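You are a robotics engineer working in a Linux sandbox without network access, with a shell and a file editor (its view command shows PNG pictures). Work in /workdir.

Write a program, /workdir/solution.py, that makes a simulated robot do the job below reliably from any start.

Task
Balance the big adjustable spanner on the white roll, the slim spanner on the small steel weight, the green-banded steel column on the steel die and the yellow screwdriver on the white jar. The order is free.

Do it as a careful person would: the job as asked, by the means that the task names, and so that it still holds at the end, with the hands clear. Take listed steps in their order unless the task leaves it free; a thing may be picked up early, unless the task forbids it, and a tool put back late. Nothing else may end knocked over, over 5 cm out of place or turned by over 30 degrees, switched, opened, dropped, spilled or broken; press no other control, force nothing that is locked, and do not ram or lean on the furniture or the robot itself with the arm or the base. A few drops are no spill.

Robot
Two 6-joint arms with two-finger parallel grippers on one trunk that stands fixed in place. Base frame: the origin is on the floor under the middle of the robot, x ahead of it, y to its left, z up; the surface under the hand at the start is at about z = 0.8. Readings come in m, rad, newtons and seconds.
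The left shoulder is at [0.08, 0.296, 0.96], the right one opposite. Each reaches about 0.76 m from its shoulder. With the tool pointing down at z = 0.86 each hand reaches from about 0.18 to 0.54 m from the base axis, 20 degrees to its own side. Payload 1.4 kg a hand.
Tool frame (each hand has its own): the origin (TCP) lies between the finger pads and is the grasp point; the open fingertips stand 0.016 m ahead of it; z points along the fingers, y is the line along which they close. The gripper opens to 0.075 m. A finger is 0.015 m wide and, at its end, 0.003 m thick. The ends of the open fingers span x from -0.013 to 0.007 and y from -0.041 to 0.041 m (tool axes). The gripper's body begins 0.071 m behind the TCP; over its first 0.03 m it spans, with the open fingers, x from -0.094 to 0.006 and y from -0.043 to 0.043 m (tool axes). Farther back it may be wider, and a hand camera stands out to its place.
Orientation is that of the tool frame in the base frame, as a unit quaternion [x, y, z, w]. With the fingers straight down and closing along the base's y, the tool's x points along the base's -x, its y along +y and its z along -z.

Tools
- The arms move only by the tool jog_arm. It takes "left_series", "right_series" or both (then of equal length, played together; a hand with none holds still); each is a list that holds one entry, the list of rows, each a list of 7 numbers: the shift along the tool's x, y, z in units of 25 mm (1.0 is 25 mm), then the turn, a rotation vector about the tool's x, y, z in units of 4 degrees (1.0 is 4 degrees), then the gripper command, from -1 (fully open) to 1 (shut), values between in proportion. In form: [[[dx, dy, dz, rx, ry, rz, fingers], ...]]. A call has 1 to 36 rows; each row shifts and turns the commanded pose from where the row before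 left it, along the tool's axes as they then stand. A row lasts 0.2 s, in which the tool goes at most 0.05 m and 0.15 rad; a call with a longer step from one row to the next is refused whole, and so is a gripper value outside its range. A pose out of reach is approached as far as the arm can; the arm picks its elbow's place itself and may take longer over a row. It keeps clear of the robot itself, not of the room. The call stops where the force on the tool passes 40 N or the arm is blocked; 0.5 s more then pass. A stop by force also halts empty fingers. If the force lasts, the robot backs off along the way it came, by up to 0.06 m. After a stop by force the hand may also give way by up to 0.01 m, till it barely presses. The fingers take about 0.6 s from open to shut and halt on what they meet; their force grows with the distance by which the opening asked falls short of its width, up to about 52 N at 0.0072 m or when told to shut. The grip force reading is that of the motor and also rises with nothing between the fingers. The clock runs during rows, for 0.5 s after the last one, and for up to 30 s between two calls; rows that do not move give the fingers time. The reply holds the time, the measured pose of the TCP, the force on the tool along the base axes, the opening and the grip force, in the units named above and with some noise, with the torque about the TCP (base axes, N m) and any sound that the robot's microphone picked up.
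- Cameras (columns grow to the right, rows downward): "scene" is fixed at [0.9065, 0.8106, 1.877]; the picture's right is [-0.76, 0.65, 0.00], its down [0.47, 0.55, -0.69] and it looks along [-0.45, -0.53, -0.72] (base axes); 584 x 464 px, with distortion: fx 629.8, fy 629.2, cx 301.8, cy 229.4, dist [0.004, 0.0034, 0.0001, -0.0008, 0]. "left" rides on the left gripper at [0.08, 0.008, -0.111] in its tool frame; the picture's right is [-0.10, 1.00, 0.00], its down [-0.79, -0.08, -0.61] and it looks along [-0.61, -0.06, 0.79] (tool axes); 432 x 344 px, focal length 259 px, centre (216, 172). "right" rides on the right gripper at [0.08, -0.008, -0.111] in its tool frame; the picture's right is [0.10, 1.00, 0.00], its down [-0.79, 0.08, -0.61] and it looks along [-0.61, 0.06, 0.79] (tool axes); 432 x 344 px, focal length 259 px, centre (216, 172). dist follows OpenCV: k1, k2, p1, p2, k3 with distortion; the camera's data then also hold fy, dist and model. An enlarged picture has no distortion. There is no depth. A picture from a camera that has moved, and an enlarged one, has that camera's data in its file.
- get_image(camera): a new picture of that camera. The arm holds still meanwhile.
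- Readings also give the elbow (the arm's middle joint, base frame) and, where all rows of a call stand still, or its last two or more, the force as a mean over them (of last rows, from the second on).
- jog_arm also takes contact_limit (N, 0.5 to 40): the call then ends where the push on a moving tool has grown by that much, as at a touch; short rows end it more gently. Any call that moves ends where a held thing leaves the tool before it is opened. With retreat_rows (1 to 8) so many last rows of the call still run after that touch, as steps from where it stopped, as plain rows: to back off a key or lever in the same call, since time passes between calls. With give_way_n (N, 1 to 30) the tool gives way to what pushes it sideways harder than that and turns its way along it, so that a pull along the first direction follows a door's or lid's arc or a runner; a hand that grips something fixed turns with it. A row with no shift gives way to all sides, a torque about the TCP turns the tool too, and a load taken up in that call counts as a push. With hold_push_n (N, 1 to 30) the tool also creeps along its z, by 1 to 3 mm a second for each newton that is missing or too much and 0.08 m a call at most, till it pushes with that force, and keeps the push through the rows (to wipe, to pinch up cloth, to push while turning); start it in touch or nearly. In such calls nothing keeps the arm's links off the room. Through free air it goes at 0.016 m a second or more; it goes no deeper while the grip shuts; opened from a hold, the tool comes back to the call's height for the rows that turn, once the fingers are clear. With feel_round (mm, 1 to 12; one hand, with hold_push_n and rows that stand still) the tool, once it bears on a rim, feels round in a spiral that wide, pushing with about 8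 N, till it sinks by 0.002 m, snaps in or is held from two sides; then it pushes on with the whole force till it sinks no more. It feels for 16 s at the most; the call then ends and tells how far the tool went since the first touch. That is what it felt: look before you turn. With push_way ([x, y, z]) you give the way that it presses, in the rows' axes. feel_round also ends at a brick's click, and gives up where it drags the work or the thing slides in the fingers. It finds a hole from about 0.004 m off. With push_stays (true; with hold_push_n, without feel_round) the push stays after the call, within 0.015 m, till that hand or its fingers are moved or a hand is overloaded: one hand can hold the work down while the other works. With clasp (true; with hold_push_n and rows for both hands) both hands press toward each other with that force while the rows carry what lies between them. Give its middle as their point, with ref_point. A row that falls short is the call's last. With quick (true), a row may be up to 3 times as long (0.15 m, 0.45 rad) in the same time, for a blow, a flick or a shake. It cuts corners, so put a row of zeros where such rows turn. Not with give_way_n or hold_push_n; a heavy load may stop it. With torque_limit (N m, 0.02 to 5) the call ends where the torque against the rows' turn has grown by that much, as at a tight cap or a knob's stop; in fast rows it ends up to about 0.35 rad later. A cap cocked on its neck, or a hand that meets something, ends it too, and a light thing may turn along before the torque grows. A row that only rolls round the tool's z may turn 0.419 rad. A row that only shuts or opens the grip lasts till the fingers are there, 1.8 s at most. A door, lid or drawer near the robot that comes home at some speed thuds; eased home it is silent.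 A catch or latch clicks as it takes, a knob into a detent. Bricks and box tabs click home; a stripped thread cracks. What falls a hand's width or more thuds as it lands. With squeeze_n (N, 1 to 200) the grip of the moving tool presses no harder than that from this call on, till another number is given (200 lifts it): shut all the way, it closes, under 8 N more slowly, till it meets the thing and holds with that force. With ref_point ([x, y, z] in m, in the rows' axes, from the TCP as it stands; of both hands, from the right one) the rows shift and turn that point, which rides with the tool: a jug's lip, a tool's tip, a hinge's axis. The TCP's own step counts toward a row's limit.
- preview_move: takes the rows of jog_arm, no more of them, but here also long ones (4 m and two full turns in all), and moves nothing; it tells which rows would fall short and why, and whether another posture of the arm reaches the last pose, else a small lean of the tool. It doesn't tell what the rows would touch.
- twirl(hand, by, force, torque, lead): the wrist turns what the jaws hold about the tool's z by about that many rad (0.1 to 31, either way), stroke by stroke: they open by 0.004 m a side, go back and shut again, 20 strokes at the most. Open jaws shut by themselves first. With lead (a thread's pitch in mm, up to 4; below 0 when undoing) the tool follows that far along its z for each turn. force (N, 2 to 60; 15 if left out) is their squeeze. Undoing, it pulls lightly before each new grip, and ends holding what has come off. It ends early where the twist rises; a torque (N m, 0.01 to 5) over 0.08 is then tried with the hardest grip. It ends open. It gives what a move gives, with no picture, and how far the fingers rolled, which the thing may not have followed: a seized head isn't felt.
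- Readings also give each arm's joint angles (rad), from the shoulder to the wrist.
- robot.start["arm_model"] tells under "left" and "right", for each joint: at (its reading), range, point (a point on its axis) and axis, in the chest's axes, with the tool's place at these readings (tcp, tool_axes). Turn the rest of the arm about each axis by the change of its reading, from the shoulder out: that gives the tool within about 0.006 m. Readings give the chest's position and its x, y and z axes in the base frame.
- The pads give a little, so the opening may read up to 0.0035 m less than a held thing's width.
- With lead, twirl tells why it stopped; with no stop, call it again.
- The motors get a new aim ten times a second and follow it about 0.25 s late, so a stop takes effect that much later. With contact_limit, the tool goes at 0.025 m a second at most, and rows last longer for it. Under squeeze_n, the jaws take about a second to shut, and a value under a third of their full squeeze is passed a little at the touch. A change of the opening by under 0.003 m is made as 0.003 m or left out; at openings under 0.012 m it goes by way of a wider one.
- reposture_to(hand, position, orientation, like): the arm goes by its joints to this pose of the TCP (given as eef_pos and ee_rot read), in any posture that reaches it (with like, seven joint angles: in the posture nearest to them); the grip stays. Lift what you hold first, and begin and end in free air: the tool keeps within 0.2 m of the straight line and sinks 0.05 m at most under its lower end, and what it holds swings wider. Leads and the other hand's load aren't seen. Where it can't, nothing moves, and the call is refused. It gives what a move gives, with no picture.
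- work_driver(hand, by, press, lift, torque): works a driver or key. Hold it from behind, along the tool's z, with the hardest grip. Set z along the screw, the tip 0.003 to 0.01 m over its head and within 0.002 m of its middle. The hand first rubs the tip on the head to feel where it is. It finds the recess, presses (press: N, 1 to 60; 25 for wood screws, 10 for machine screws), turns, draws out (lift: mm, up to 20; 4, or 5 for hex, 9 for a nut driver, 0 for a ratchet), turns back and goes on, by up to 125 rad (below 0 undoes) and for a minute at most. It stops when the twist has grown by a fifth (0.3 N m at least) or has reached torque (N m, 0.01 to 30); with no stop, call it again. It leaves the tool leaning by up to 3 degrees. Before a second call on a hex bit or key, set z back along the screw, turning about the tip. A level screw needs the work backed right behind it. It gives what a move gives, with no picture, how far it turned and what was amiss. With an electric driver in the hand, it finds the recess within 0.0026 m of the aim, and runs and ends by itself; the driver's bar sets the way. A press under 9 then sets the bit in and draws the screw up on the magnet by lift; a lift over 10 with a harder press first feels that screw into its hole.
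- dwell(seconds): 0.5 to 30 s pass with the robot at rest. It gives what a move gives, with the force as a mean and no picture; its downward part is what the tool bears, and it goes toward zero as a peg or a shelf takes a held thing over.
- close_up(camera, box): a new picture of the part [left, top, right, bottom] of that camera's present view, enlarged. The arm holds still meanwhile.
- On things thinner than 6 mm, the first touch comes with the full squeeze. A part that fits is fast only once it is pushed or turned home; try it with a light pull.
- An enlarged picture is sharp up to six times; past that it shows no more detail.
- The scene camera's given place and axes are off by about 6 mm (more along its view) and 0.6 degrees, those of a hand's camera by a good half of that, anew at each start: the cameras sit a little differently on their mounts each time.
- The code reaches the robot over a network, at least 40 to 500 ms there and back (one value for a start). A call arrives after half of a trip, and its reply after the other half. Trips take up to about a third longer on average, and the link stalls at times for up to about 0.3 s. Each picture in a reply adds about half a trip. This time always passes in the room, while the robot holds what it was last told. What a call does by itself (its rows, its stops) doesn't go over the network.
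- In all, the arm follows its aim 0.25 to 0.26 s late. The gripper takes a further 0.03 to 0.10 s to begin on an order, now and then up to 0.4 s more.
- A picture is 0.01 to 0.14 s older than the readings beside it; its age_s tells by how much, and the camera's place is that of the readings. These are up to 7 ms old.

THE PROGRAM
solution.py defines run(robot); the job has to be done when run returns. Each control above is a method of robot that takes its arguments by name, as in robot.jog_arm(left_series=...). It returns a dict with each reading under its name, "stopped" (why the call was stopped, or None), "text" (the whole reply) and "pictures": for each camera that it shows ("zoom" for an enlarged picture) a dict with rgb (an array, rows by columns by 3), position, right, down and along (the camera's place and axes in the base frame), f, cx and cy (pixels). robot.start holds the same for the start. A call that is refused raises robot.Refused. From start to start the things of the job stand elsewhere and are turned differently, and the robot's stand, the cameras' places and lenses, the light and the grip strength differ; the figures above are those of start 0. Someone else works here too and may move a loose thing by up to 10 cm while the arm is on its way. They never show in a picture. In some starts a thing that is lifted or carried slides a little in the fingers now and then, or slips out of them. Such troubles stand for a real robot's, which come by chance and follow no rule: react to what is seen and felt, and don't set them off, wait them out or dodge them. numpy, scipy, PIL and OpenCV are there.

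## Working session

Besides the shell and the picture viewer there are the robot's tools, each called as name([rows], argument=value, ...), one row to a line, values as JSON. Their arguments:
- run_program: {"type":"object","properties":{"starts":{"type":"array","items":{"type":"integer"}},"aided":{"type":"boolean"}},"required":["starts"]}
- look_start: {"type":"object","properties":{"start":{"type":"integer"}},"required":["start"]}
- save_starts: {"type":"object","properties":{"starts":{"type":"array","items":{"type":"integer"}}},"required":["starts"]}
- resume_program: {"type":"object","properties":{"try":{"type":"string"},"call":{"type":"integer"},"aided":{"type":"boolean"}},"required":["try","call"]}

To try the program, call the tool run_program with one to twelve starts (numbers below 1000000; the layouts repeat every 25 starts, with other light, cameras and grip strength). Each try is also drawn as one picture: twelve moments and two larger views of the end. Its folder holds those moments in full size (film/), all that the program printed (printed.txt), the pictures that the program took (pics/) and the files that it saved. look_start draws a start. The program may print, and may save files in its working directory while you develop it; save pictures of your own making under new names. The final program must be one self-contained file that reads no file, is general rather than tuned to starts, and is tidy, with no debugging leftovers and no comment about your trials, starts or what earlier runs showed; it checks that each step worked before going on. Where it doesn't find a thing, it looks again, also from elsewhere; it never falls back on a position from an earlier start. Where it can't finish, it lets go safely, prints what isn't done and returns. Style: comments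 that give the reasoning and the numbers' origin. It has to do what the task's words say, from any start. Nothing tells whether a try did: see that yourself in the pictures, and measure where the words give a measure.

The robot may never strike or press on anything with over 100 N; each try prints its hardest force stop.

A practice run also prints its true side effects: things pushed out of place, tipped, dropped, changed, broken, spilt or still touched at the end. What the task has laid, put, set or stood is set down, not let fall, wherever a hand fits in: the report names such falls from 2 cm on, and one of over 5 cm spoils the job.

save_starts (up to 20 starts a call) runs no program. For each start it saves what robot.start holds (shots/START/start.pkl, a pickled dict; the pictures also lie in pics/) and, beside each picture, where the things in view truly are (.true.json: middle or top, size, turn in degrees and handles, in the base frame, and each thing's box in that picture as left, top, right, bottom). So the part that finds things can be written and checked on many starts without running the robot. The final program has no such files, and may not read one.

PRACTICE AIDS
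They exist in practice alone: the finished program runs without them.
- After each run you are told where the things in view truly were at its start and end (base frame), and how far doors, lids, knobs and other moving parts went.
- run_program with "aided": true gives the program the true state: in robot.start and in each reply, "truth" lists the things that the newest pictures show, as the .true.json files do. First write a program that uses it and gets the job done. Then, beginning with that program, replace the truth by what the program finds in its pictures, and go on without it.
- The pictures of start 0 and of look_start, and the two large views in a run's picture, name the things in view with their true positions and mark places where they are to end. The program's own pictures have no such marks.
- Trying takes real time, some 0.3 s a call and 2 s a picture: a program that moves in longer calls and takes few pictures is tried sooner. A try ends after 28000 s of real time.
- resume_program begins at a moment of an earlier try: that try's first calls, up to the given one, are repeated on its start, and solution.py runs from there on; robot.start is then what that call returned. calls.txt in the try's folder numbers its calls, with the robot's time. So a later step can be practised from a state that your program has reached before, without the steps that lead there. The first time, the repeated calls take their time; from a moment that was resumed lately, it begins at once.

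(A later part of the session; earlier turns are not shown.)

View /workdir/viz/sc0.png

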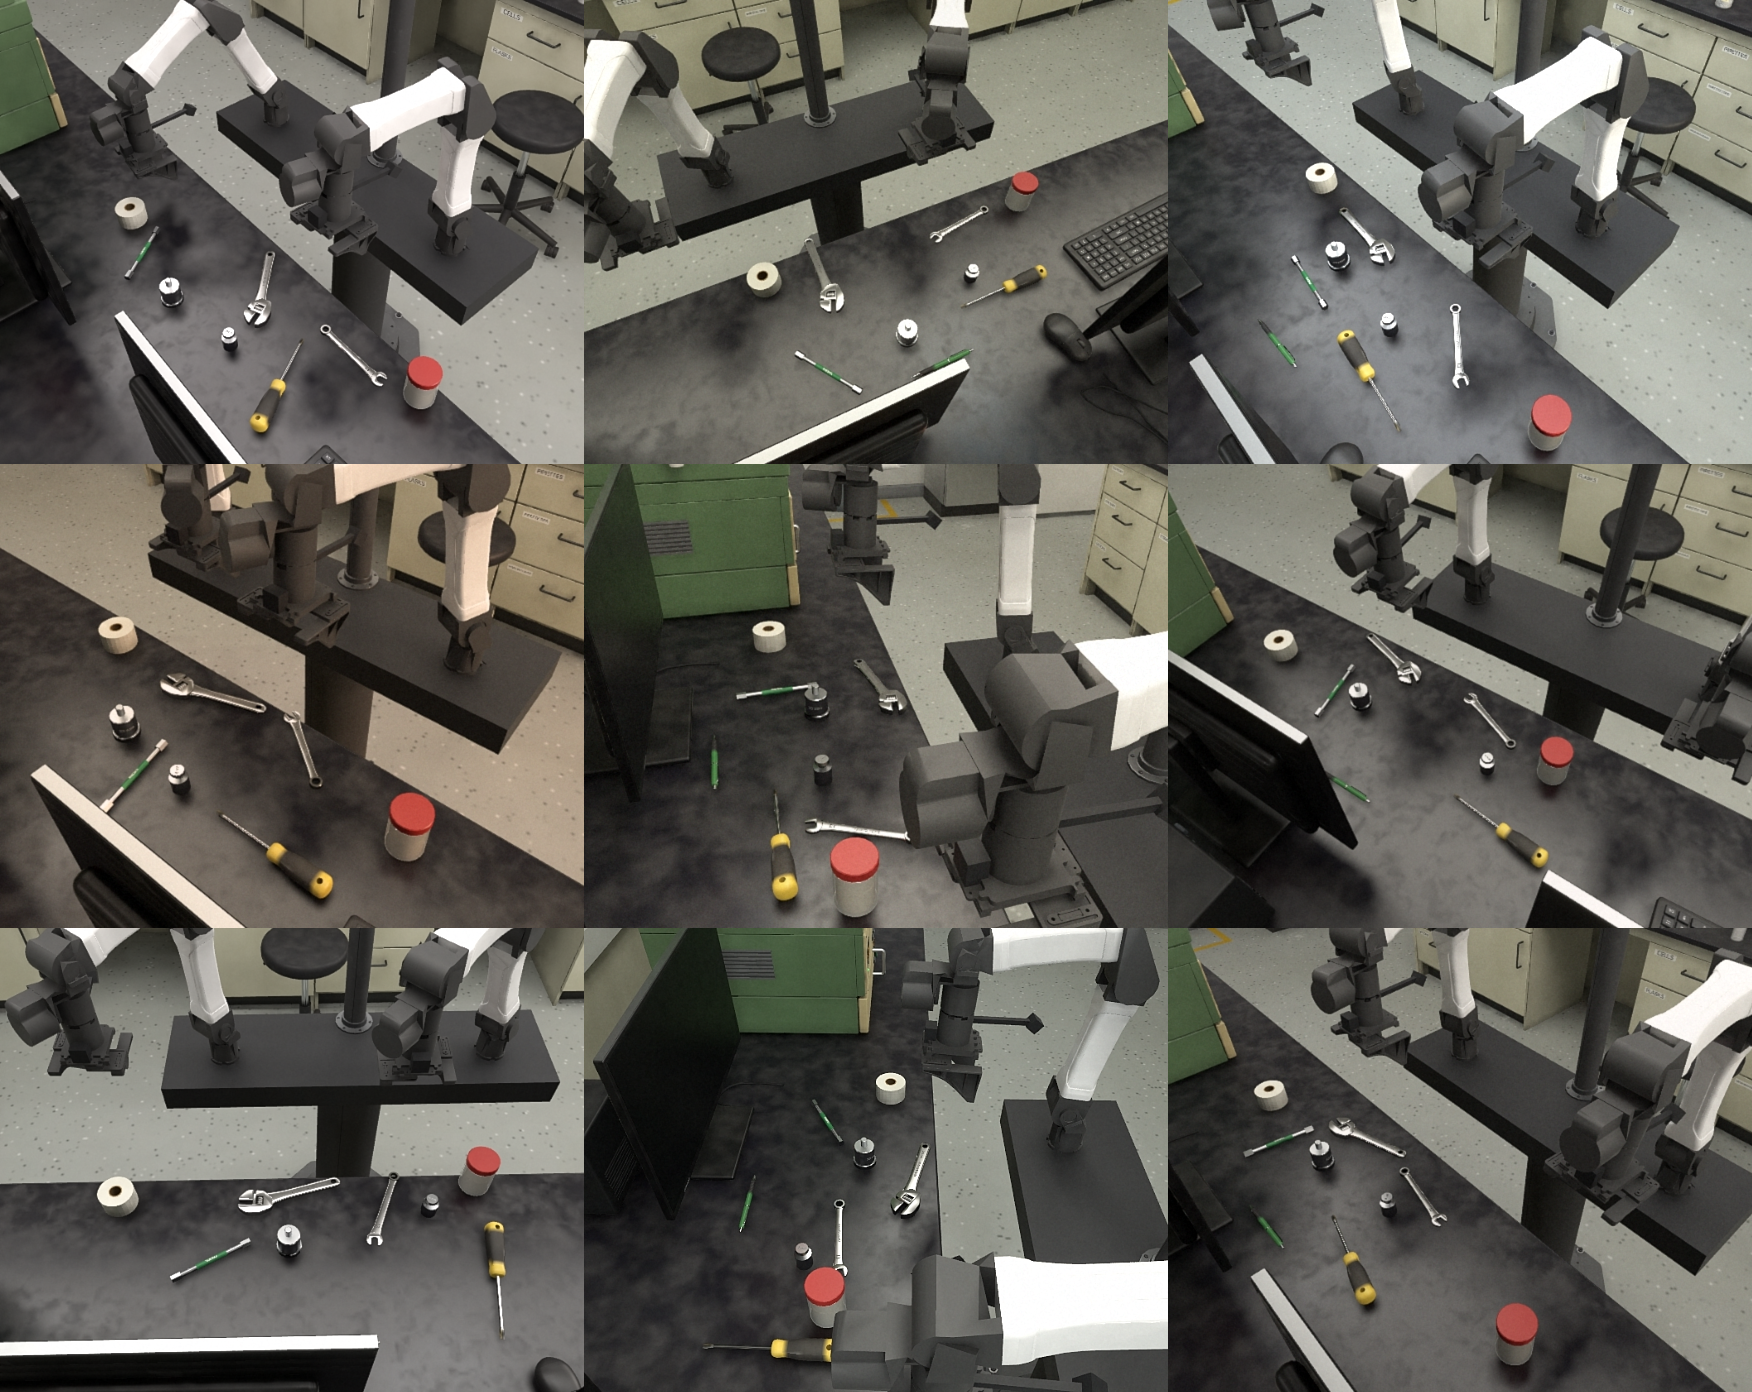

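View /workdir/viz/sc9.png

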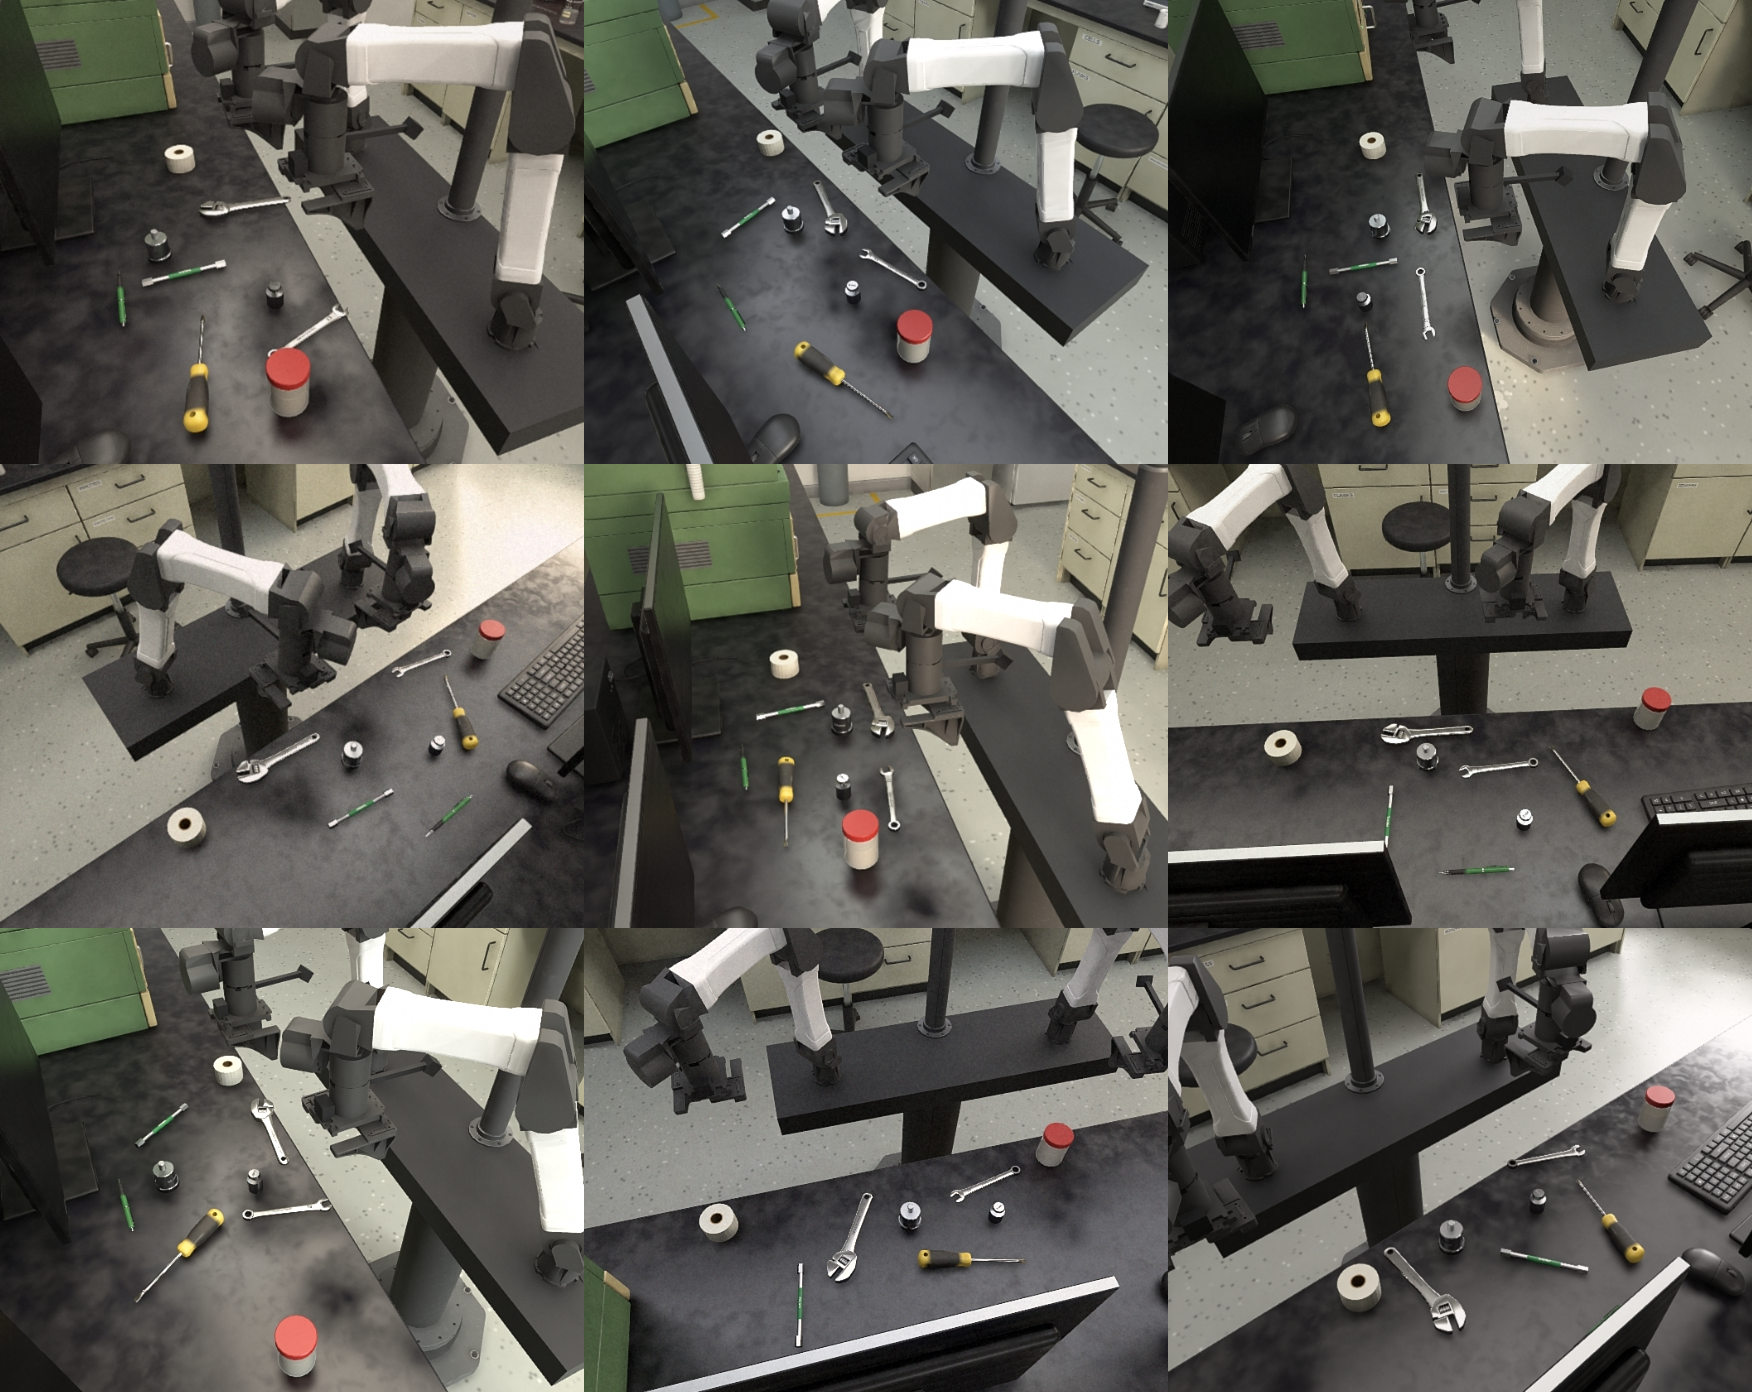

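View /workdir/viz/sc18.png

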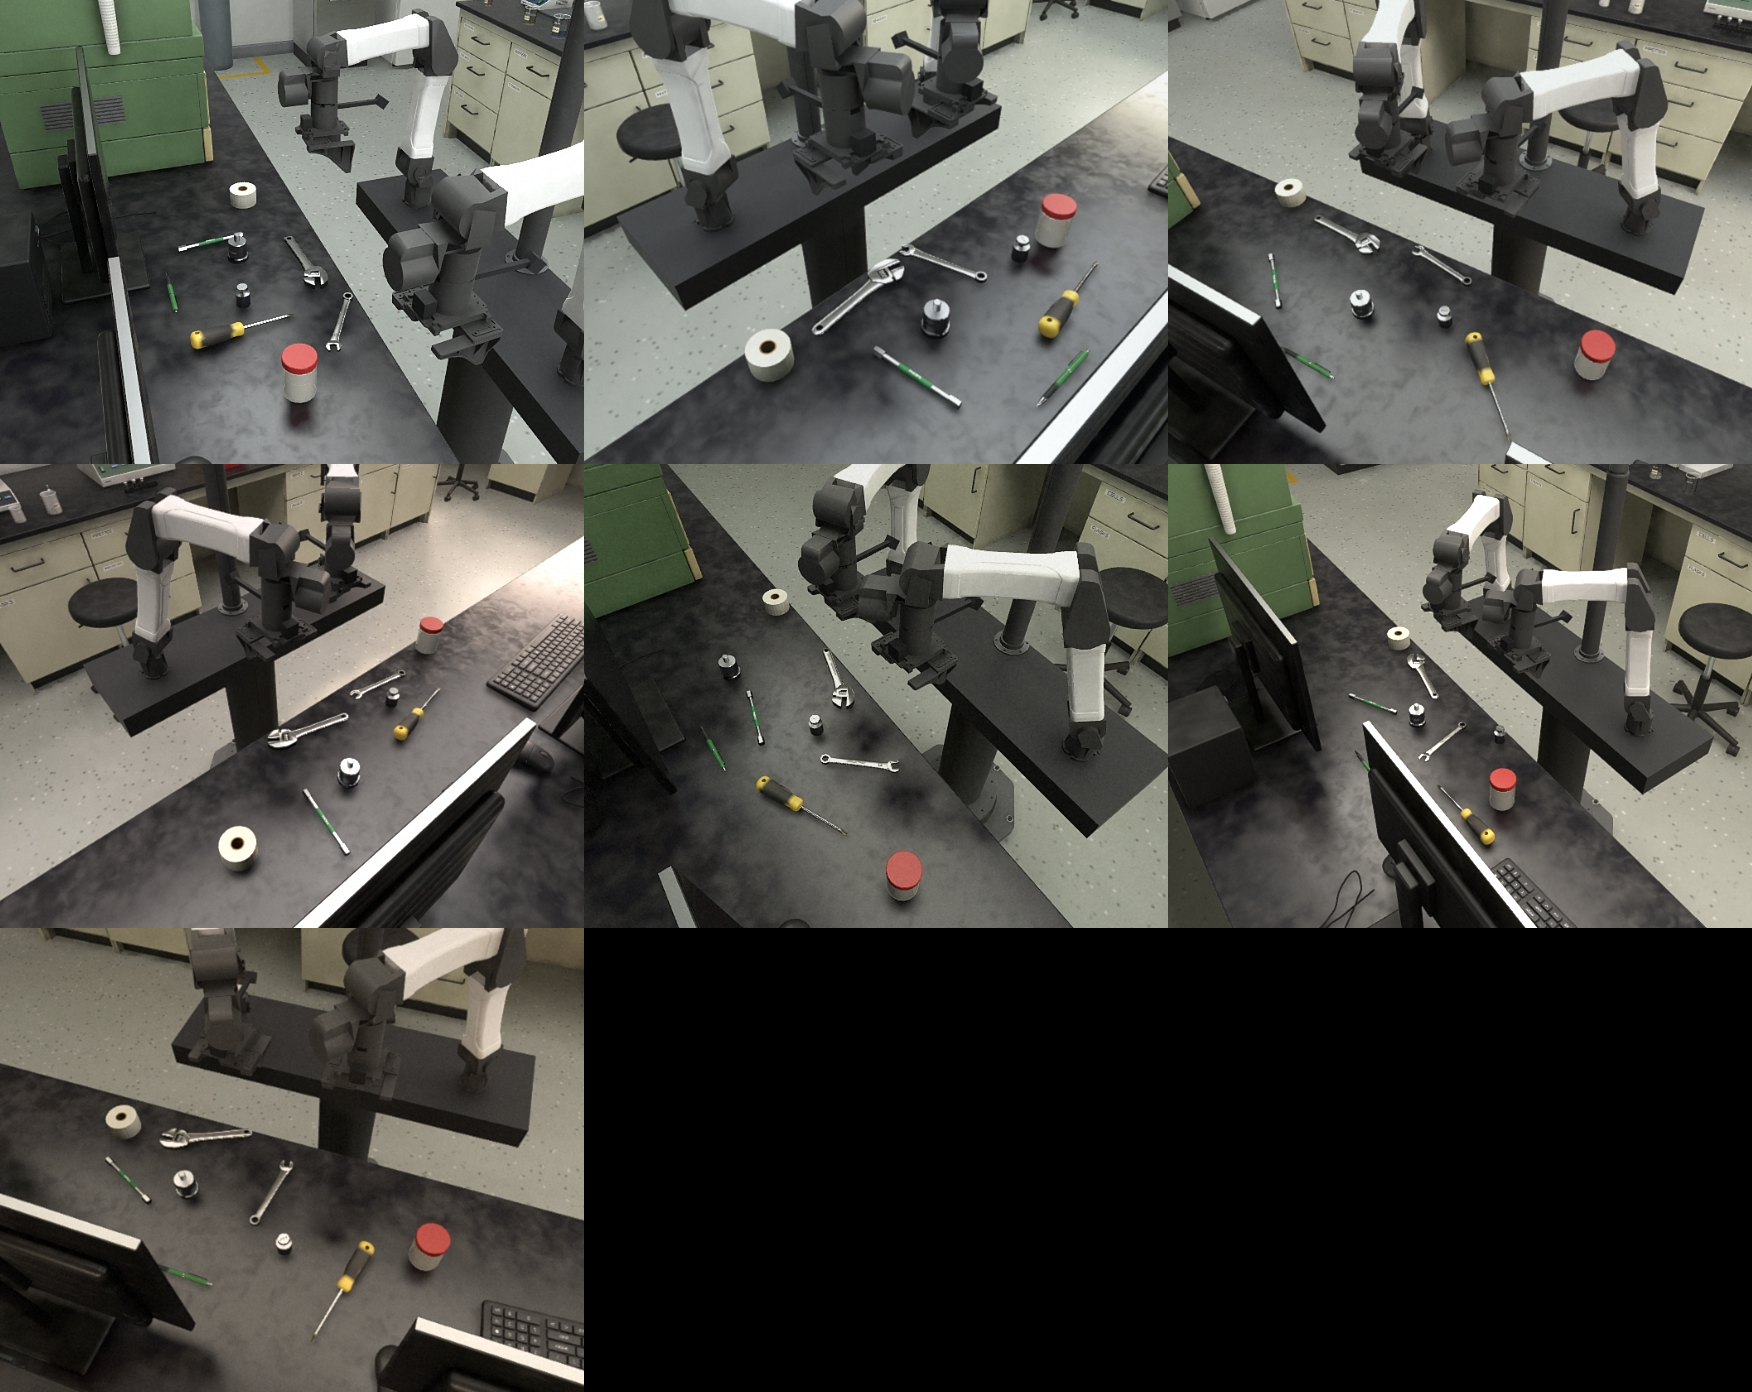

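```bash
cd /workdir; cat > solution.py <<'E'
import numpy as np, pickle, os, time
from scipy.spatial.transform import Rotation as Rot
def run(robot):
    print(os.getcwd(), os.listdir('.'))
    log=[]
    st=robot.start
    print([t['name'] for t in st['truth']] if isinstance(st['truth'],list) else st['truth'])
    names=['adjustable spanner','label roll','spanner','test weight','green-banded steel column','pellet die','flat screwdriver','blending jar']
    p=st['pictures']['scene']
    for t in st['truth']:
        if t['name'] in names:
            c=np.array(t['centre'])-p['position']
            u=p['cx']+p['f']*(c@p['right'])/(c@p['along']); v=p['cy']+p['f']*(c@p['down'])/(c@p['along'])
            w=97 if max(t['size'])<0.1 else 130
            r=robot.close_up(camera='scene',box=[int(u-w/2),int(v-w*.4),int(u+w/2),int(v+w*.4)])
            log.append(r)
    print(r['text']); print({k:(v if k!='rgb' else v.shape) for k,v in r['pictures']['zoom'].items()}); print(r['truth'])
    def show(r):
        print(r['time_s'],r['left_eef_pos'],r['left_ee_rot'],r['left_ft_force'],r['left_grip_width'],r['stopped'],list(r['pictures']))
    Z=[0,0,0,0,0,0,-1]
    r=robot.jog_arm(left_series=[[Z]]); show(r); print(r['text'])
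    for k in range(3):
        r=robot.jog_arm(left_series=[[Z]]); show(r)
    r=robot.jog_arm(left_series=[[[-1,0,0,0,0,0,-1]]*4]); show(r)
    for k in range(3):
        r=robot.jog_arm(left_series=[[Z]]); show(r)
    for k in range(6):
        r=robot.jog_arm(left_series=[[[0.04,0,0,0,0,0,-1]]]); show(r)
    for k in range(6):
        r=robot.jog_arm(left_series=[[[0,0.04,0,0,0,0,-1]]]); show(r)
    for k in range(6):
        r=robot.jog_arm(left_series=[[[0,0,0.04,0,0,0,-1]]]); show(r)
    for k in range(10):
        r=robot.jog_arm(left_series=[[[0,0,-0.04,0,0,0,-1]]]); show(r)
    r=robot.preview_move(left_series=[[[-4,0,4,0,0,0,-1],[-4,0,0,0,0,0,-1]]]); print(r['text'])
    r=robot.dwell(seconds=1); print(r['text'])
    r=robot.get_image(camera='left'); print(r['text']); print(r['truth'])
    pickle.dump(log,open('log.pkl','wb'))
E
```

```text
(no output)
```

run_program(starts=[3], aided=true)

```text
start 3: the program ran to its end; ended at 45 s after 47 calls; force stops 0; side effects: none; picture: runs/004_start3/film.png
truly, at the start (base frame, m): adjustable spanner middle [0.366, -0.04, 0.808], turned -72.0 degrees; label roll middle [0.368, -0.298, 0.82], turned 60.0 degrees; spanner middle [0.36, 0.167, 0.804], turned -127.0 degrees; test weight middle [0.542, 0.061, 0.823], turned 46.0 degrees; green-banded steel column middle [0.574, -0.012, 0.807], turned -170.0 degrees; pellet die middle [0.519, -0.097, 0.833], turned 155.0 degrees; flat screwdriver middle [0.544, 0.247, 0.815], turned -90.0 degrees; blending jar middle [0.409, 0.395, 0.842], turned -66.0 degrees; columns drawer middle [0.5, 0.1, 0.622], slid to 0.0 (shut 0.0, open 0.38)
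truly, at the end (base frame, m): adjustable spanner middle [0.366, -0.04, 0.808], turned -72.0 degrees; label roll middle [0.368, -0.298, 0.82], turned 60.0 degrees; spanner middle [0.36, 0.167, 0.804], turned -127.0 degrees; test weight middle [0.542, 0.061, 0.823], turned 46.0 degrees; green-banded steel column middle [0.574, -0.012, 0.807], turned -170.0 degrees; pellet die middle [0.519, -0.097, 0.833], turned 155.0 degrees; flat screwdriver middle [0.544, 0.247, 0.815], turned -90.0 degrees; blending jar middle [0.409, 0.395, 0.842], turned -66.0 degrees; pen middle [0.68, -0.007, 0.805], turned -90.0 degrees; columns drawer middle [0.5, 0.1, 0.622], slid to 0.0 (shut 0.0, open 0.38); computer mouse middle [0.739, 0.268, 0.819], turned -75.0 degrees
truly, parts that move: columns drawer slides from 0 (shut) to 380 (open) mm: 0 at the start, 0 to 0 on the way, 0 at the end
f_pos: [0.3553, 0.1464, 1.0101]
left_ee_rot: [0.001, 1.0, 0.004, -0.002]
left_ft_force: [-1.9, -0.3, -1.3]
left_mean force: [-1.15, -0.11, -1.68]
left_wrist_torque: [-0.01, -0.04, 0.02]
left_grip_width: 0.075
left_grip_force: 0.1
left_joint angles: [0.429, 0.415, 0.0, 1.203, 1.531, 1.578, 0.428]
left_elbow: [0.175, 0.2471, 1.2022]
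right_eef_pos: [0.2536, -0.0982, 1.0121]
right_ee_rot: [-0.001, 1.0, 0.004, 0.0]
right_ft_force: [-0.1, 0.6, -0.9]
right_mean force: [-0.17, 0.03, -0.02]
right_wrist_torque: [-0.02, -0.03, -0.02]
right_grip_width: 0.075
right_grip_force: 0.0
right_joint angles: [0.7, 0.154, 0.0, 1.532, 1.45, 1.564, 0.7]
right_elbow: [0.106, -0.261, 1.2211]
chest position: [-0.0, 0.0001, 0.9601]
chest axes: [[1.0, 0.0, 0.0], [0.0, 1.0, 0.0], [0.0, 0.0, 1.0]]
taken
[{'name': 'adjustable spanner', 'centre': [0.366, -0.04, 0.808], 'size': [0.208, 0.056, 0.015], 'yaw': -72.0, 'tilt': 0, 'foot_top_z': [0.8, 0.815], 'handles': [[0.355, -0.004, 0.805]]}, {'name': 'label roll', 'centre': [0.368, -0.298, 0.82], 'size': [0.068, 0.068, 0.04], 'yaw': 60.0, 'tilt': 0, 'foot_top_z': [0.8, 0.84]}, {'name': 'spanner', 'centre': [0.36, 0.167, 0.804], 'size': [0.174, 0.03, 0.009], 'yaw': -127.0, 'tilt': 1, 'foot_top_z': [0.798, 0.809], 'handles': [[0.359, 0.167, 0.804]]}, {'name': 'test weight', 'centre': [0.542, 0.061, 0.823], 'size': [0.03, 0.03, 0.046], 'yaw': 46.0, 'tilt': 0, 'foot_top_z': [0.8, 0.846]}, {'name': 'green-banded steel column', 'centre': [0.574, -0.012, 0.807], 'size': [0.156, 0.012, 0.014], 'yaw': -170.0, 'tilt': 0, 'foot_top_z': [0.8, 0.813]}, {'name': 'pellet die', 'centre': [0.519, -0.097, 0.833], 'size': [0.048, 0.048, 0.066], 'yaw': 155.0, 'tilt': 0, 'foot_top_z': [0.8, 0.866]}, {'name': 'flat screwdriver', 'centre': [0.544, 0.247, 0.815], 'size': [0.214, 0.034, 0.031], 'yaw': -90.0, 'tilt': 0, 'foot_top_z': [0.8, 0.831], 'handles': [[0.544, 0.307, 0.815]]}, {'name': 'blending jar', 'centre': [0.409, 0.395, 0.842], 'size': [0.062, 0.062, 0.085], 'yaw': -66.0, 'tilt': 0, 'foot_top_z': [0.8, 0.885]}, {'name': 'pen', 'centre': [0.68, -0.007, 0.805], 'size': [0.142, 0.012, 0.01], 'yaw':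 -90.0, 'tilt': 0, 'foot_top_z': [0.8, 0.81]}, {'name': 'columns drawer', 'centre': [0.5, 0.1, 0.622], 'handles': [[0.307, 0.1, 0.662]], 'moves': 'slides', 'axis': [-1.0, 0.0, 0.0], 'now': 0.0, 'shut_open': [0.0, 0.38]}, {'name': 'computer mouse', 'centre': [0.739, 0.268, 0.819], 'size': [0.063, 0.112, 0.038], 'yaw': -75.0, 'tilt': 0, 'foot_top_z': [0.8, 0.838]}]
```

```bash
cd /workdir; d=runs/004_start3; ls $d $d/pics $d/film; cut -c1-260 $d/printed.txt | grep -v "^right\|^chest" | head -90; head -20 $d/calls.txt; python3 - <<'E'
from PIL import Image
import glob
fs=sorted(glob.glob('/workdir/runs/004_start3/pics/*zoom*.png'))
im=Image.new('RGB',(584*3,464*3))
for i,f in enumerate(fs):
    a=Image.open(f); print(a.size)
    im.paste(a,(584*(i%3),464*(i//3)))
im.save('/workdir/viz/a.png')
E
```

```text
runs/004_start3:
calls.txt
film
film.png
log.pkl
pics
printed.txt
solution.py

runs/004_start3/film:
00_0s.png
01_5s.png
02_11s.png
03_11s.png
04_16s.png
05_21s.png
06_27s.png
07_32s.png
08_37s.png
09_37s.png
10_42s.png
11_45s.png

runs/004_start3/pics:
000_left.json
000_left.png
000_right.json
000_right.png
000_scene.json
000_scene.png
001_zoom.json
001_zoom.png
002_zoom.json
002_zoom.png
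003_zoom.json
003_zoom.png
004_zoom.json
004_zoom.png
005_zoom.json
005_zoom.png
006_zoom.json
006_zoom.png
007_zoom.json
007_zoom.png
008_zoom.json
008_zoom.png
055_left.json
055_left.png
/workdir/runs/004_start3 ['.link', 'solution.py', 'printed.txt', 'pics']
['adjustable spanner', 'label roll', 'spanner', 'test weight', 'green-banded steel column', 'pellet die', 'flat screwdriver', 'blending jar', 'columns drawer']
5.92 times; it has an f, cx and cy of its own
{'position': array([0.8633, 0.545 , 1.5659]), 'right': array([-0.6162,  0.7876,  0.    ]), 'down': array([ 0.5543,  0.4337, -0.7104]), 'along': array([-0.5595, -0.4377, -0.7038]), 'f': 3415.4, 'cx': -369.6, 'cy': -578.3, 'age_s': 0.091, 'rgb': (462, 584, 3)}
[{'name': 'adjustable spanner', 'centre': [0.366, -0.04, 0.808], 'size': [0.208, 0.056, 0.015], 'yaw': -72.0, 'tilt': 0, 'foot_top_z': [0.8, 0.815], 'handles': [[0.355, -0.004, 0.805]]}, {'name': 'label roll', 'centre': [0.368, -0.298, 0.82], 'size': [0.068, 0
5.1 [0.3033, 0.141, 1.0116] [0.002, 1.0, 0.002, 0.002] [-0.2, 0.3, 0.0] 0.075 None []
time_s: 5.1
left_eef_pos: [0.3033, 0.141, 1.0116]
left_ee_rot: [0.002, 1.0, 0.002, 0.002]
left_ft_force: [-0.2, 0.3, 0.0]
left_mean force: [0.08, -0.16, 0.12]
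left_wrist_torque: [0.01, -0.03, 0.0]
left_grip_width: 0.075
left_grip_force: 0.1
left_joint angles: [0.51, 0.223, 0.0, 1.45, 1.468, 1.578, 0.506]
left_elbow: [0.1278, 0.262, 1.217]
left joints allow a turn about the tool's z of: [2.618, -1.571]
6.2 [0.3033, 0.141, 1.0116] [0.002, 1.0, 0.002, 0.002] [-0.8, 0.3, -0.5] 0.075 None []
7.2 [0.3033, 0.141, 1.0116] [0.002, 1.0, 0.002, 0.002] [1.3, 0.3, 0.3] 0.075 None []
8.3 [0.3033, 0.141, 1.0116] [0.002, 1.0, 0.002, 0.002] [-1.0, 0.0, 0.1] 0.075 None []
9.8 [0.3595, 0.1413, 1.0116] [0.0, 1.0, 0.002, 0.005] [-4.6, 1.9, -2.7] 0.075 None []
10.8 [0.3596, 0.1413, 1.0117] [0.0, 1.0, 0.002, 0.005] [-4.6, 2.1, -2.4] 0.075 None []
11.9 [0.3596, 0.1413, 1.0117] [0.0, 1.0, 0.002, 0.005] [-4.6, 1.3, -1.7] 0.075 None []
12.9 [0.3596, 0.1413, 1.0117] [0.0, 1.0, 0.002, 0.005] [-4.2, 2.2, -2.9] 0.075 None []
14.0 [0.3594, 0.1411, 1.0118] [0.0, 1.0, 0.002, 0.005] [-2.1, 1.3, -0.7] 0.075 None []
15.1 [0.3594, 0.1411, 1.0117] [0.0, 1.0, 0.002, 0.005] [-3.0, 1.8, -1.5] 0.075 None []
16.2 [0.3592, 0.1408, 1.0117] [0.001, 1.0, 0.002, 0.005] [0.2, 0.4, 0.4] 0.075 None []
17.2 [0.3587, 0.1409, 1.0112] [0.001, 1.0, 0.002, 0.004] [2.1, -2.3, 1.4] 0.075 None []
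18.3 [0.357, 0.1413, 1.0094] [0.001, 1.0, 0.003, 0.001] [4.0, -1.2, 1.6] 0.075 None []
19.4 [0.3568, 0.1414, 1.0091] [0.001, 1.0, 0.004, 0.0] [6.1, -2.0, 1.5] 0.075 None []
20.4 [0.3567, 0.1414, 1.0091] [0.001, 1.0, 0.004, 0.0] [3.7, -2.6, 2.0] 0.075 None []
21.4 [0.3562, 0.1425, 1.0078] [0.001, 1.0, 0.005, -0.003] [3.5, -2.2, 2.1] 0.075 None []
22.5 [0.3561, 0.1427, 1.008] [0.001, 1.0, 0.005, -0.003] [2.3, -1.1, -1.0] 0.075 None []
23.5 [0.3559, 0.1441, 1.0072] [0.001, 1.0, 0.005, -0.003] [3.6, -2.9, 3.0] 0.075 None []
24.6 [0.3559, 0.1444, 1.0075] [0.001, 1.0, 0.005, -0.003] [4.6, -3.9, 1.6] 0.075 None []
25.6 [0.3561, 0.1448, 1.0075] [0.001, 1.0, 0.005, -0.003] [3.6, -4.1, 2.1] 0.075 None []
26.7 [0.3558, 0.1456, 1.0067] [0.001, 1.0, 0.005, -0.004] [4.6, -3.4, 2.2] 0.075 None []
27.7 [0.3557, 0.1458, 1.0056] [0.001, 1.0, 0.005, -0.004] [5.8, -3.4, 3.3] 0.075 None []
28.7 [0.3557, 0.1458, 1.0051] [0.001, 1.0, 0.006, -0.004] [3.9, -2.1, 0.7] 0.075 None []
29.7 [0.3558, 0.1456, 1.0044] [0.001, 1.0, 0.006, -0.004] [3.8, -1.8, 2.2] 0.075 None []
30.8 [0.3551, 0.1459, 1.0032] [0.001, 1.0, 0.006, -0.004] [4.8, -1.7, 1.6] 0.075 None []
31.9 [0.3553, 0.146, 1.0024] [0.001, 1.0, 0.005, -0.004] [1.5, 0.0, 0.6] 0.075 None []
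32.9 [0.3553, 0.1461, 1.0025] [0.001, 1.0, 0.005, -0.004] [2.8, -1.9, 1.5] 0.075 None []
34.0 [0.3552, 0.1461, 1.0026] [0.001, 1.0, 0.006, -0.004] [-1.6, -1.0, -2.0] 0.075 None []
35.0 [0.355, 0.1462, 1.0032] [0.001, 1.0, 0.006, -0.004] [-0.8, -1.3, -1.1] 0.075 None []
36.1 [0.3548, 0.1465, 1.0034] [0.001, 1.0, 0.006, -0.005] [-0.5, -0.5, -1.6] 0.075 None []
37.1 [0.3549, 0.1465, 1.005] [0.001, 1.0, 0.006, -0.004] [-1.4, 0.4, -2.3] 0.075 None []
38.2 [0.3552, 0.1464, 1.0057] [0.001, 1.0, 0.005, -0.004] [-1.1, 0.2, -2.0] 0.075 None []
39.2 [0.355, 0.1463, 1.0064] [0.001, 1.0, 0.005, -0.004] [-2.3, 0.6, -2.5] 0.075 None []
40.3 [0.3549, 0.1463, 1.0074] [0.001, 1.0, 0.005, -0.003] [-1.5, 0.5, -2.7] 0.075 None []
41.4 [0.3551, 0.1463, 1.0099] [0.001, 1.0, 0.005, -0.002] [-1.9, 0.9, -1.8] 0.075 None []
42.4 [0.3552, 0.1464, 1.01] [0.001, 1.0, 0.005, -0.002] [-1.1, 0.0, -0.9] 0.075 None []
left hand would fall short: row 2 (row 2: joint 4 at its end (1 is at the shoulder); short by 0.072 m and 0.0 rad; no clear posture reaches the last pose from here; it does with the tool turned by [0.0, -0.524, 0.0] rad about the base axes)
time_s: 44.6
left_eef_pos: [0.3553, 0.1464, 1.0101]
left_ee_rot: [0.001, 1.0, 0.004, -0.002]
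left_ft_force: [-1.9, -0.3, -1.3]
left_mean force: [-1.15, -0.11, -1.68]
left_wrist_torque: [-0.01, -0.04, 0.02]
left_grip_width: 0.075
left_grip_force: 0.1
left_joint angles: [0.429, 0.415, 0.0, 1.203, 1.531, 1.578, 0.428]
left_elbow: [0.175, 0.2471, 1.2022]
taken
[{'name': 'adjustable spanner', 'centre': [0.366, -0.04, 0.808], 'size': [0.208, 0.056, 0.015], 'yaw': -72.0, 'tilt': 0, 'foot_top_z': [0.8, 0.815], 'handles': [[0.355, -0.004, 0.805]]}, {'name': 'label roll', 'centre': [0.368, -0.298, 0.82], 'size': [0.068, 0
1 0.2 s close_up
2 0.8 s close_up
3 1.3 s close_up
4 1.8 s close_up
5 2.3 s close_up
6 2.8 s close_up
7 3.4 s close_up
8 4.0 s close_up
9 5.1 s jog_arm
10 6.2 s jog_arm
11 7.2 s jog_arm
12 8.3 s jog_arm
13 9.8 s jog_arm
14 10.8 s jog_arm
15 11.9 s jog_arm
16 12.9 s jog_arm
17 14.0 s jog_arm
18 15.1 s jog_arm
19 16.2 s jog_arm
20 17.2 s jog_arm
(584, 462)
(584, 462)
(584, 462)
(584, 462)
(584, 462)
(584, 462)
(584, 462)
(584, 462)
```

View /workdir/viz/a.png

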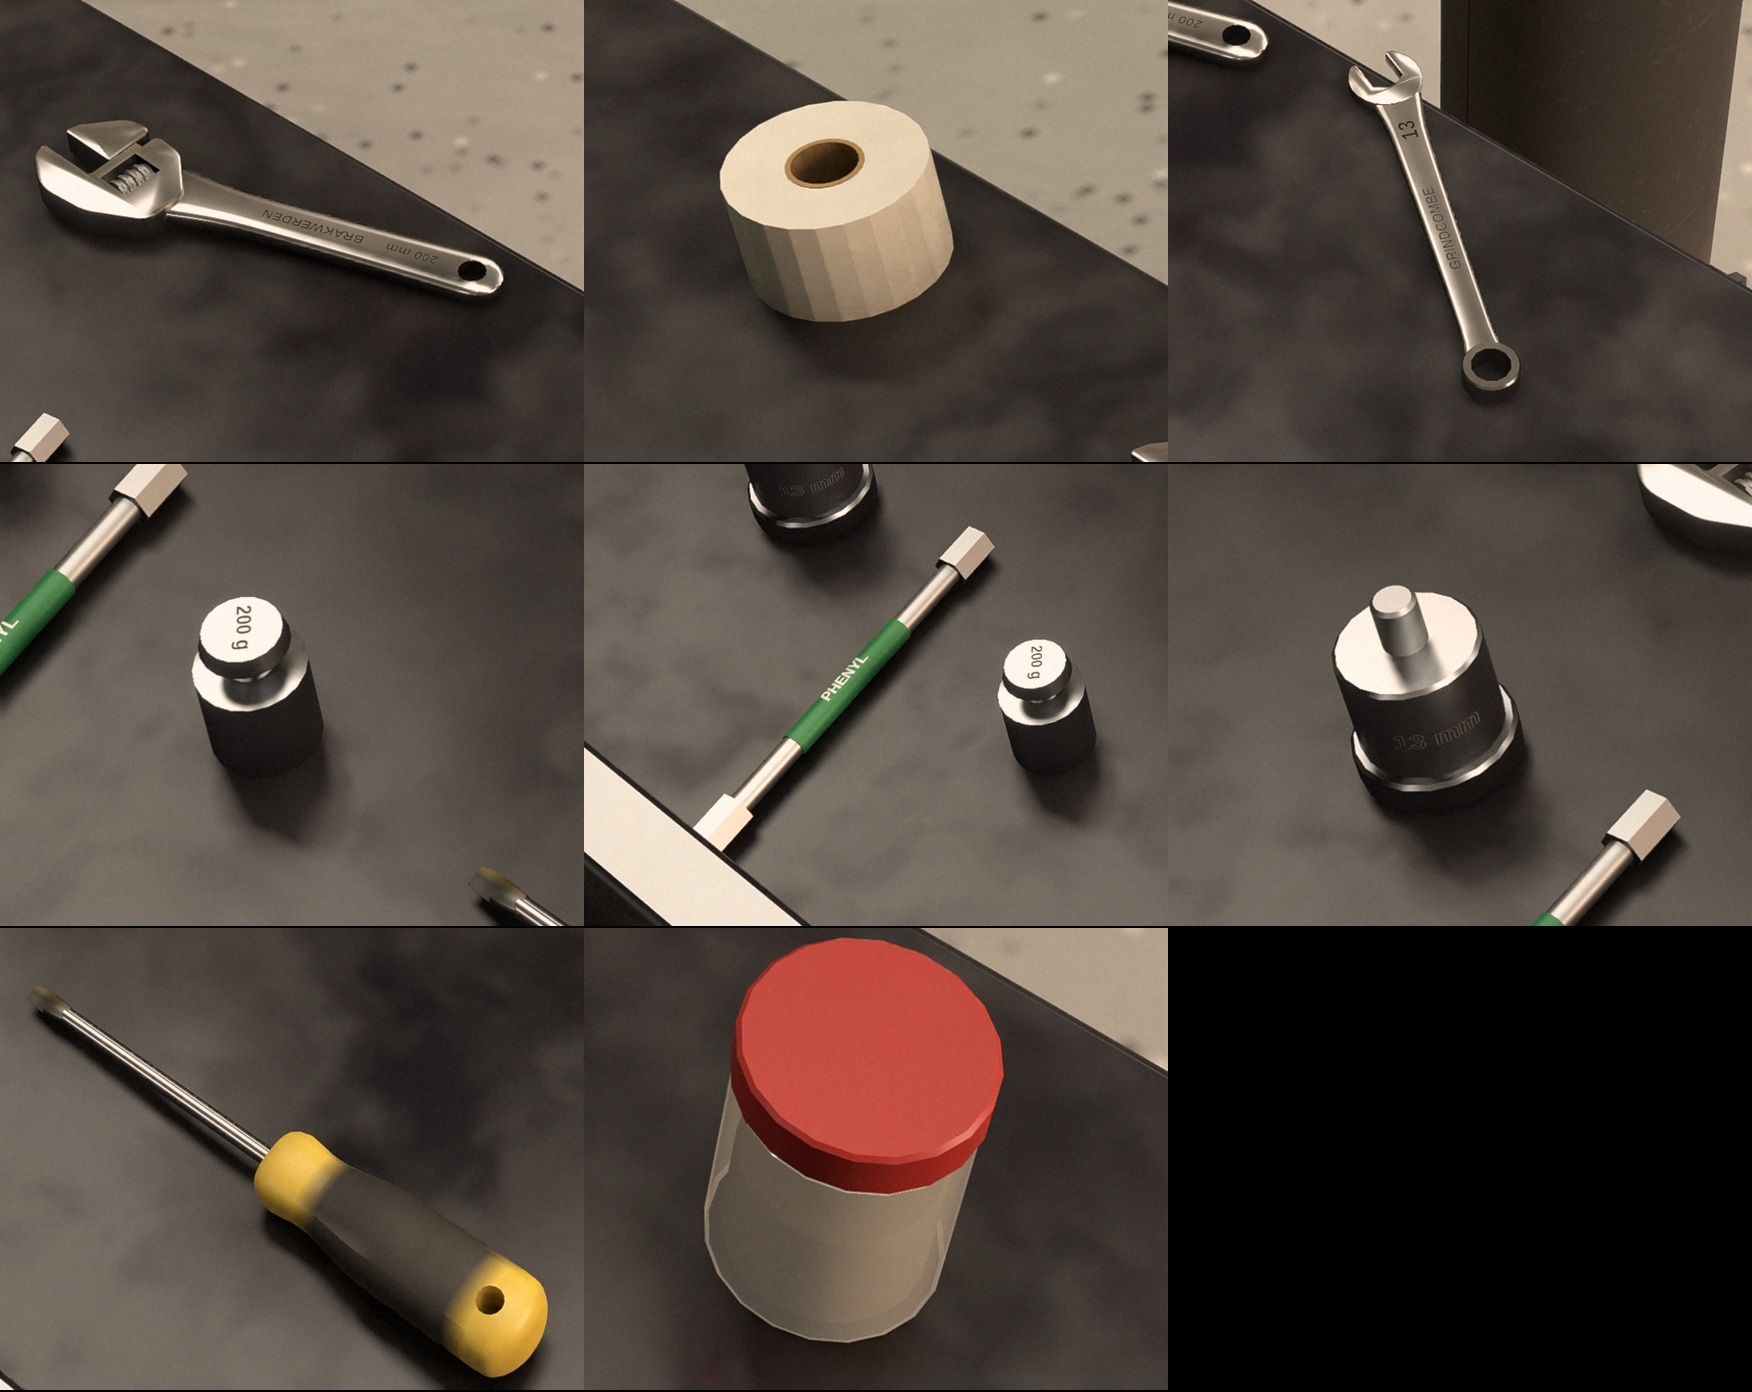

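```bash
cd /workdir; cat > dev/kin0.py <<'E'
import pickle,numpy as np
from scipy.spatial.transform import Rotation as Rot
np.set_printoptions(precision=4,suppress=True,linewidth=160)
def fk_all(m,q):
    T=np.eye(4); out=[]
    for a,p,ax,x in zip(m['at'],m['point'],m['axis'],q):
        ax=np.array(ax);p=np.array(p)
        out.append((T[:3,:3]@p+T[:3,3],T[:3,:3]@ax))
        R=Rot.from_rotvec(ax*(x-a)).as_matrix(); S=np.eye(4);S[:3,:3]=R;S[:3,3]=p-R@p
        T=T@S
    return out,T[:3,:3]@m['tcp']+T[:3,3],T[:3,:3]@np.array(m['tool_axes']).T
for s in [0,1,5]:
  d=pickle.load(open(f'shots/{s}/start.pkl','rb'))
  for h in ['left','right']:
    m=d['arm_model'][h]
    o,p,R=fk_all(m,[0,0,0,np.pi/2,np.pi/2,np.pi/2,0])
    print(s,h,p,R.ravel())
    if s==0:
        for a in o: print('   ',*a)
    c=d['pictures'][h]; Rt=Rot.from_quat(d[h+'_ee_rot']).as_matrix()
    print('  cam',Rt.T@(c['position']-d[h+'_eef_pos']),Rt.T@c['right'],Rt.T@c['down'],Rt.T@c['along'])
E
python3 dev/kin0.py; grep -n "joints allow" runs/004_start3/printed.txt | head -2; ls -la runs/004_start3
```

```text
0 left [0.281  0.3    0.0837] [-1.     -0.0001 -0.     -0.0001  1.     -0.      0.     -0.     -1.    ]
    [ 0.06    0.3    -0.0409] [ 0.  0. -1.]
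    [ 0.08    0.2999 -0.    ] [-0.  1.  0.]
    [ 0.08    0.2999 -0.    ] [0. 0. 0.]
    [0.08   0.2999 0.264 ] [-0.  1.  0.]
    [0.325 0.3   0.324] [-0.  1.  0.]
    [0.3645 0.3    0.25  ] [ 1.0001  0.     -0.    ]
    [0.325  0.3    0.2147] [0. 0. 1.]
  cam [ 0.0808  0.0072 -0.1113] [-0.0949  0.9955 -0.0029] [-0.7878 -0.0768 -0.6111] [-0.6084 -0.0558  0.7916]
0 right [ 0.281  -0.3     0.0837] [-1.     -0.     -0.0001 -0.0001  1.     -0.0001  0.0001 -0.     -1.    ]
    [ 0.06   -0.3    -0.0409] [0. 0. 1.]
    [ 0.08 -0.3   0.  ] [-0.  1.  0.]
    [ 0.08 -0.3   0.  ] [0. 0. 0.]
    [ 0.08  -0.3    0.264] [-0.  1. -0.]
    [ 0.325  -0.2999  0.324 ] [-0.  1.  0.]
    [ 0.3645 -0.3     0.2499] [-1.     -0.      0.0001]
    [ 0.325  -0.3     0.2147] [-0.0001 -0.0001 -1.    ]
  cam [ 0.0802 -0.0078 -0.1114] [ 0.0995  0.9951 -0.0014] [-0.7884  0.078  -0.6102] [-0.607   0.0618  0.7922]
1 left [0.2809 0.3    0.0837] [-1.     -0.      0.      0.      1.     -0.0001 -0.0001 -0.0001 -1.    ]
  cam [ 0.0796  0.0077 -0.1112] [-0.0962  0.9954 -0.0008] [-0.7871 -0.0765 -0.6121] [-0.6093 -0.0582  0.7908]
1 right [ 0.2811 -0.2999  0.0837] [-1.      0.      0.0001 -0.      1.      0.     -0.      0.     -1.    ]
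  cam [ 0.08   -0.008  -0.1114] [ 0.0988  0.9951 -0.0022] [-0.7877  0.0769 -0.6111] [-0.608   0.0621  0.7915]
5 left [0.281  0.3001 0.0837] [-1.     -0.      0.0001 -0.0001  1.      0.     -0.0001  0.0001 -1.    ]
  cam [ 0.0812  0.0086 -0.1116] [-0.097   0.9952 -0.0007] [-0.7885 -0.0773 -0.6101] [-0.6073 -0.0587  0.7924]
5 right [ 0.281  -0.3     0.0837] [-1.      0.0001 -0.      0.0001  1.      0.      0.0001  0.0001 -1.    ]
  cam [ 0.0804 -0.0081 -0.1115] [0.0981 0.9951 0.0006] [-0.7882  0.0781 -0.6106] [-0.6075  0.0595  0.792 ]
26:left joints allow a turn about the tool's z of: [2.618, -1.571]
total 7452
drwxr-xr-x 4 agent agent    4096 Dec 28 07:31 .
drwxr-xr-x 4 agent agent    4096 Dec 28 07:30 ..
-rw-r--r-- 1 agent agent     837 Jan  1  1970 calls.txt
drwxr-xr-x 2 agent agent    4096 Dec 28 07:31 film
-rw-r--r-- 1 agent agent 1101181 Jan  1  1970 film.png
-rw-r--r-- 1 agent agent 6491467 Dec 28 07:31 log.pkl
drwxr-xr-x 2 agent agent    4096 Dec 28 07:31 pics
-rw-r--r-- 1 agent agent    8758 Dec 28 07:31 printed.txt
-rw-r--r-- 1 agent agent    2039 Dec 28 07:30 solution.py
```

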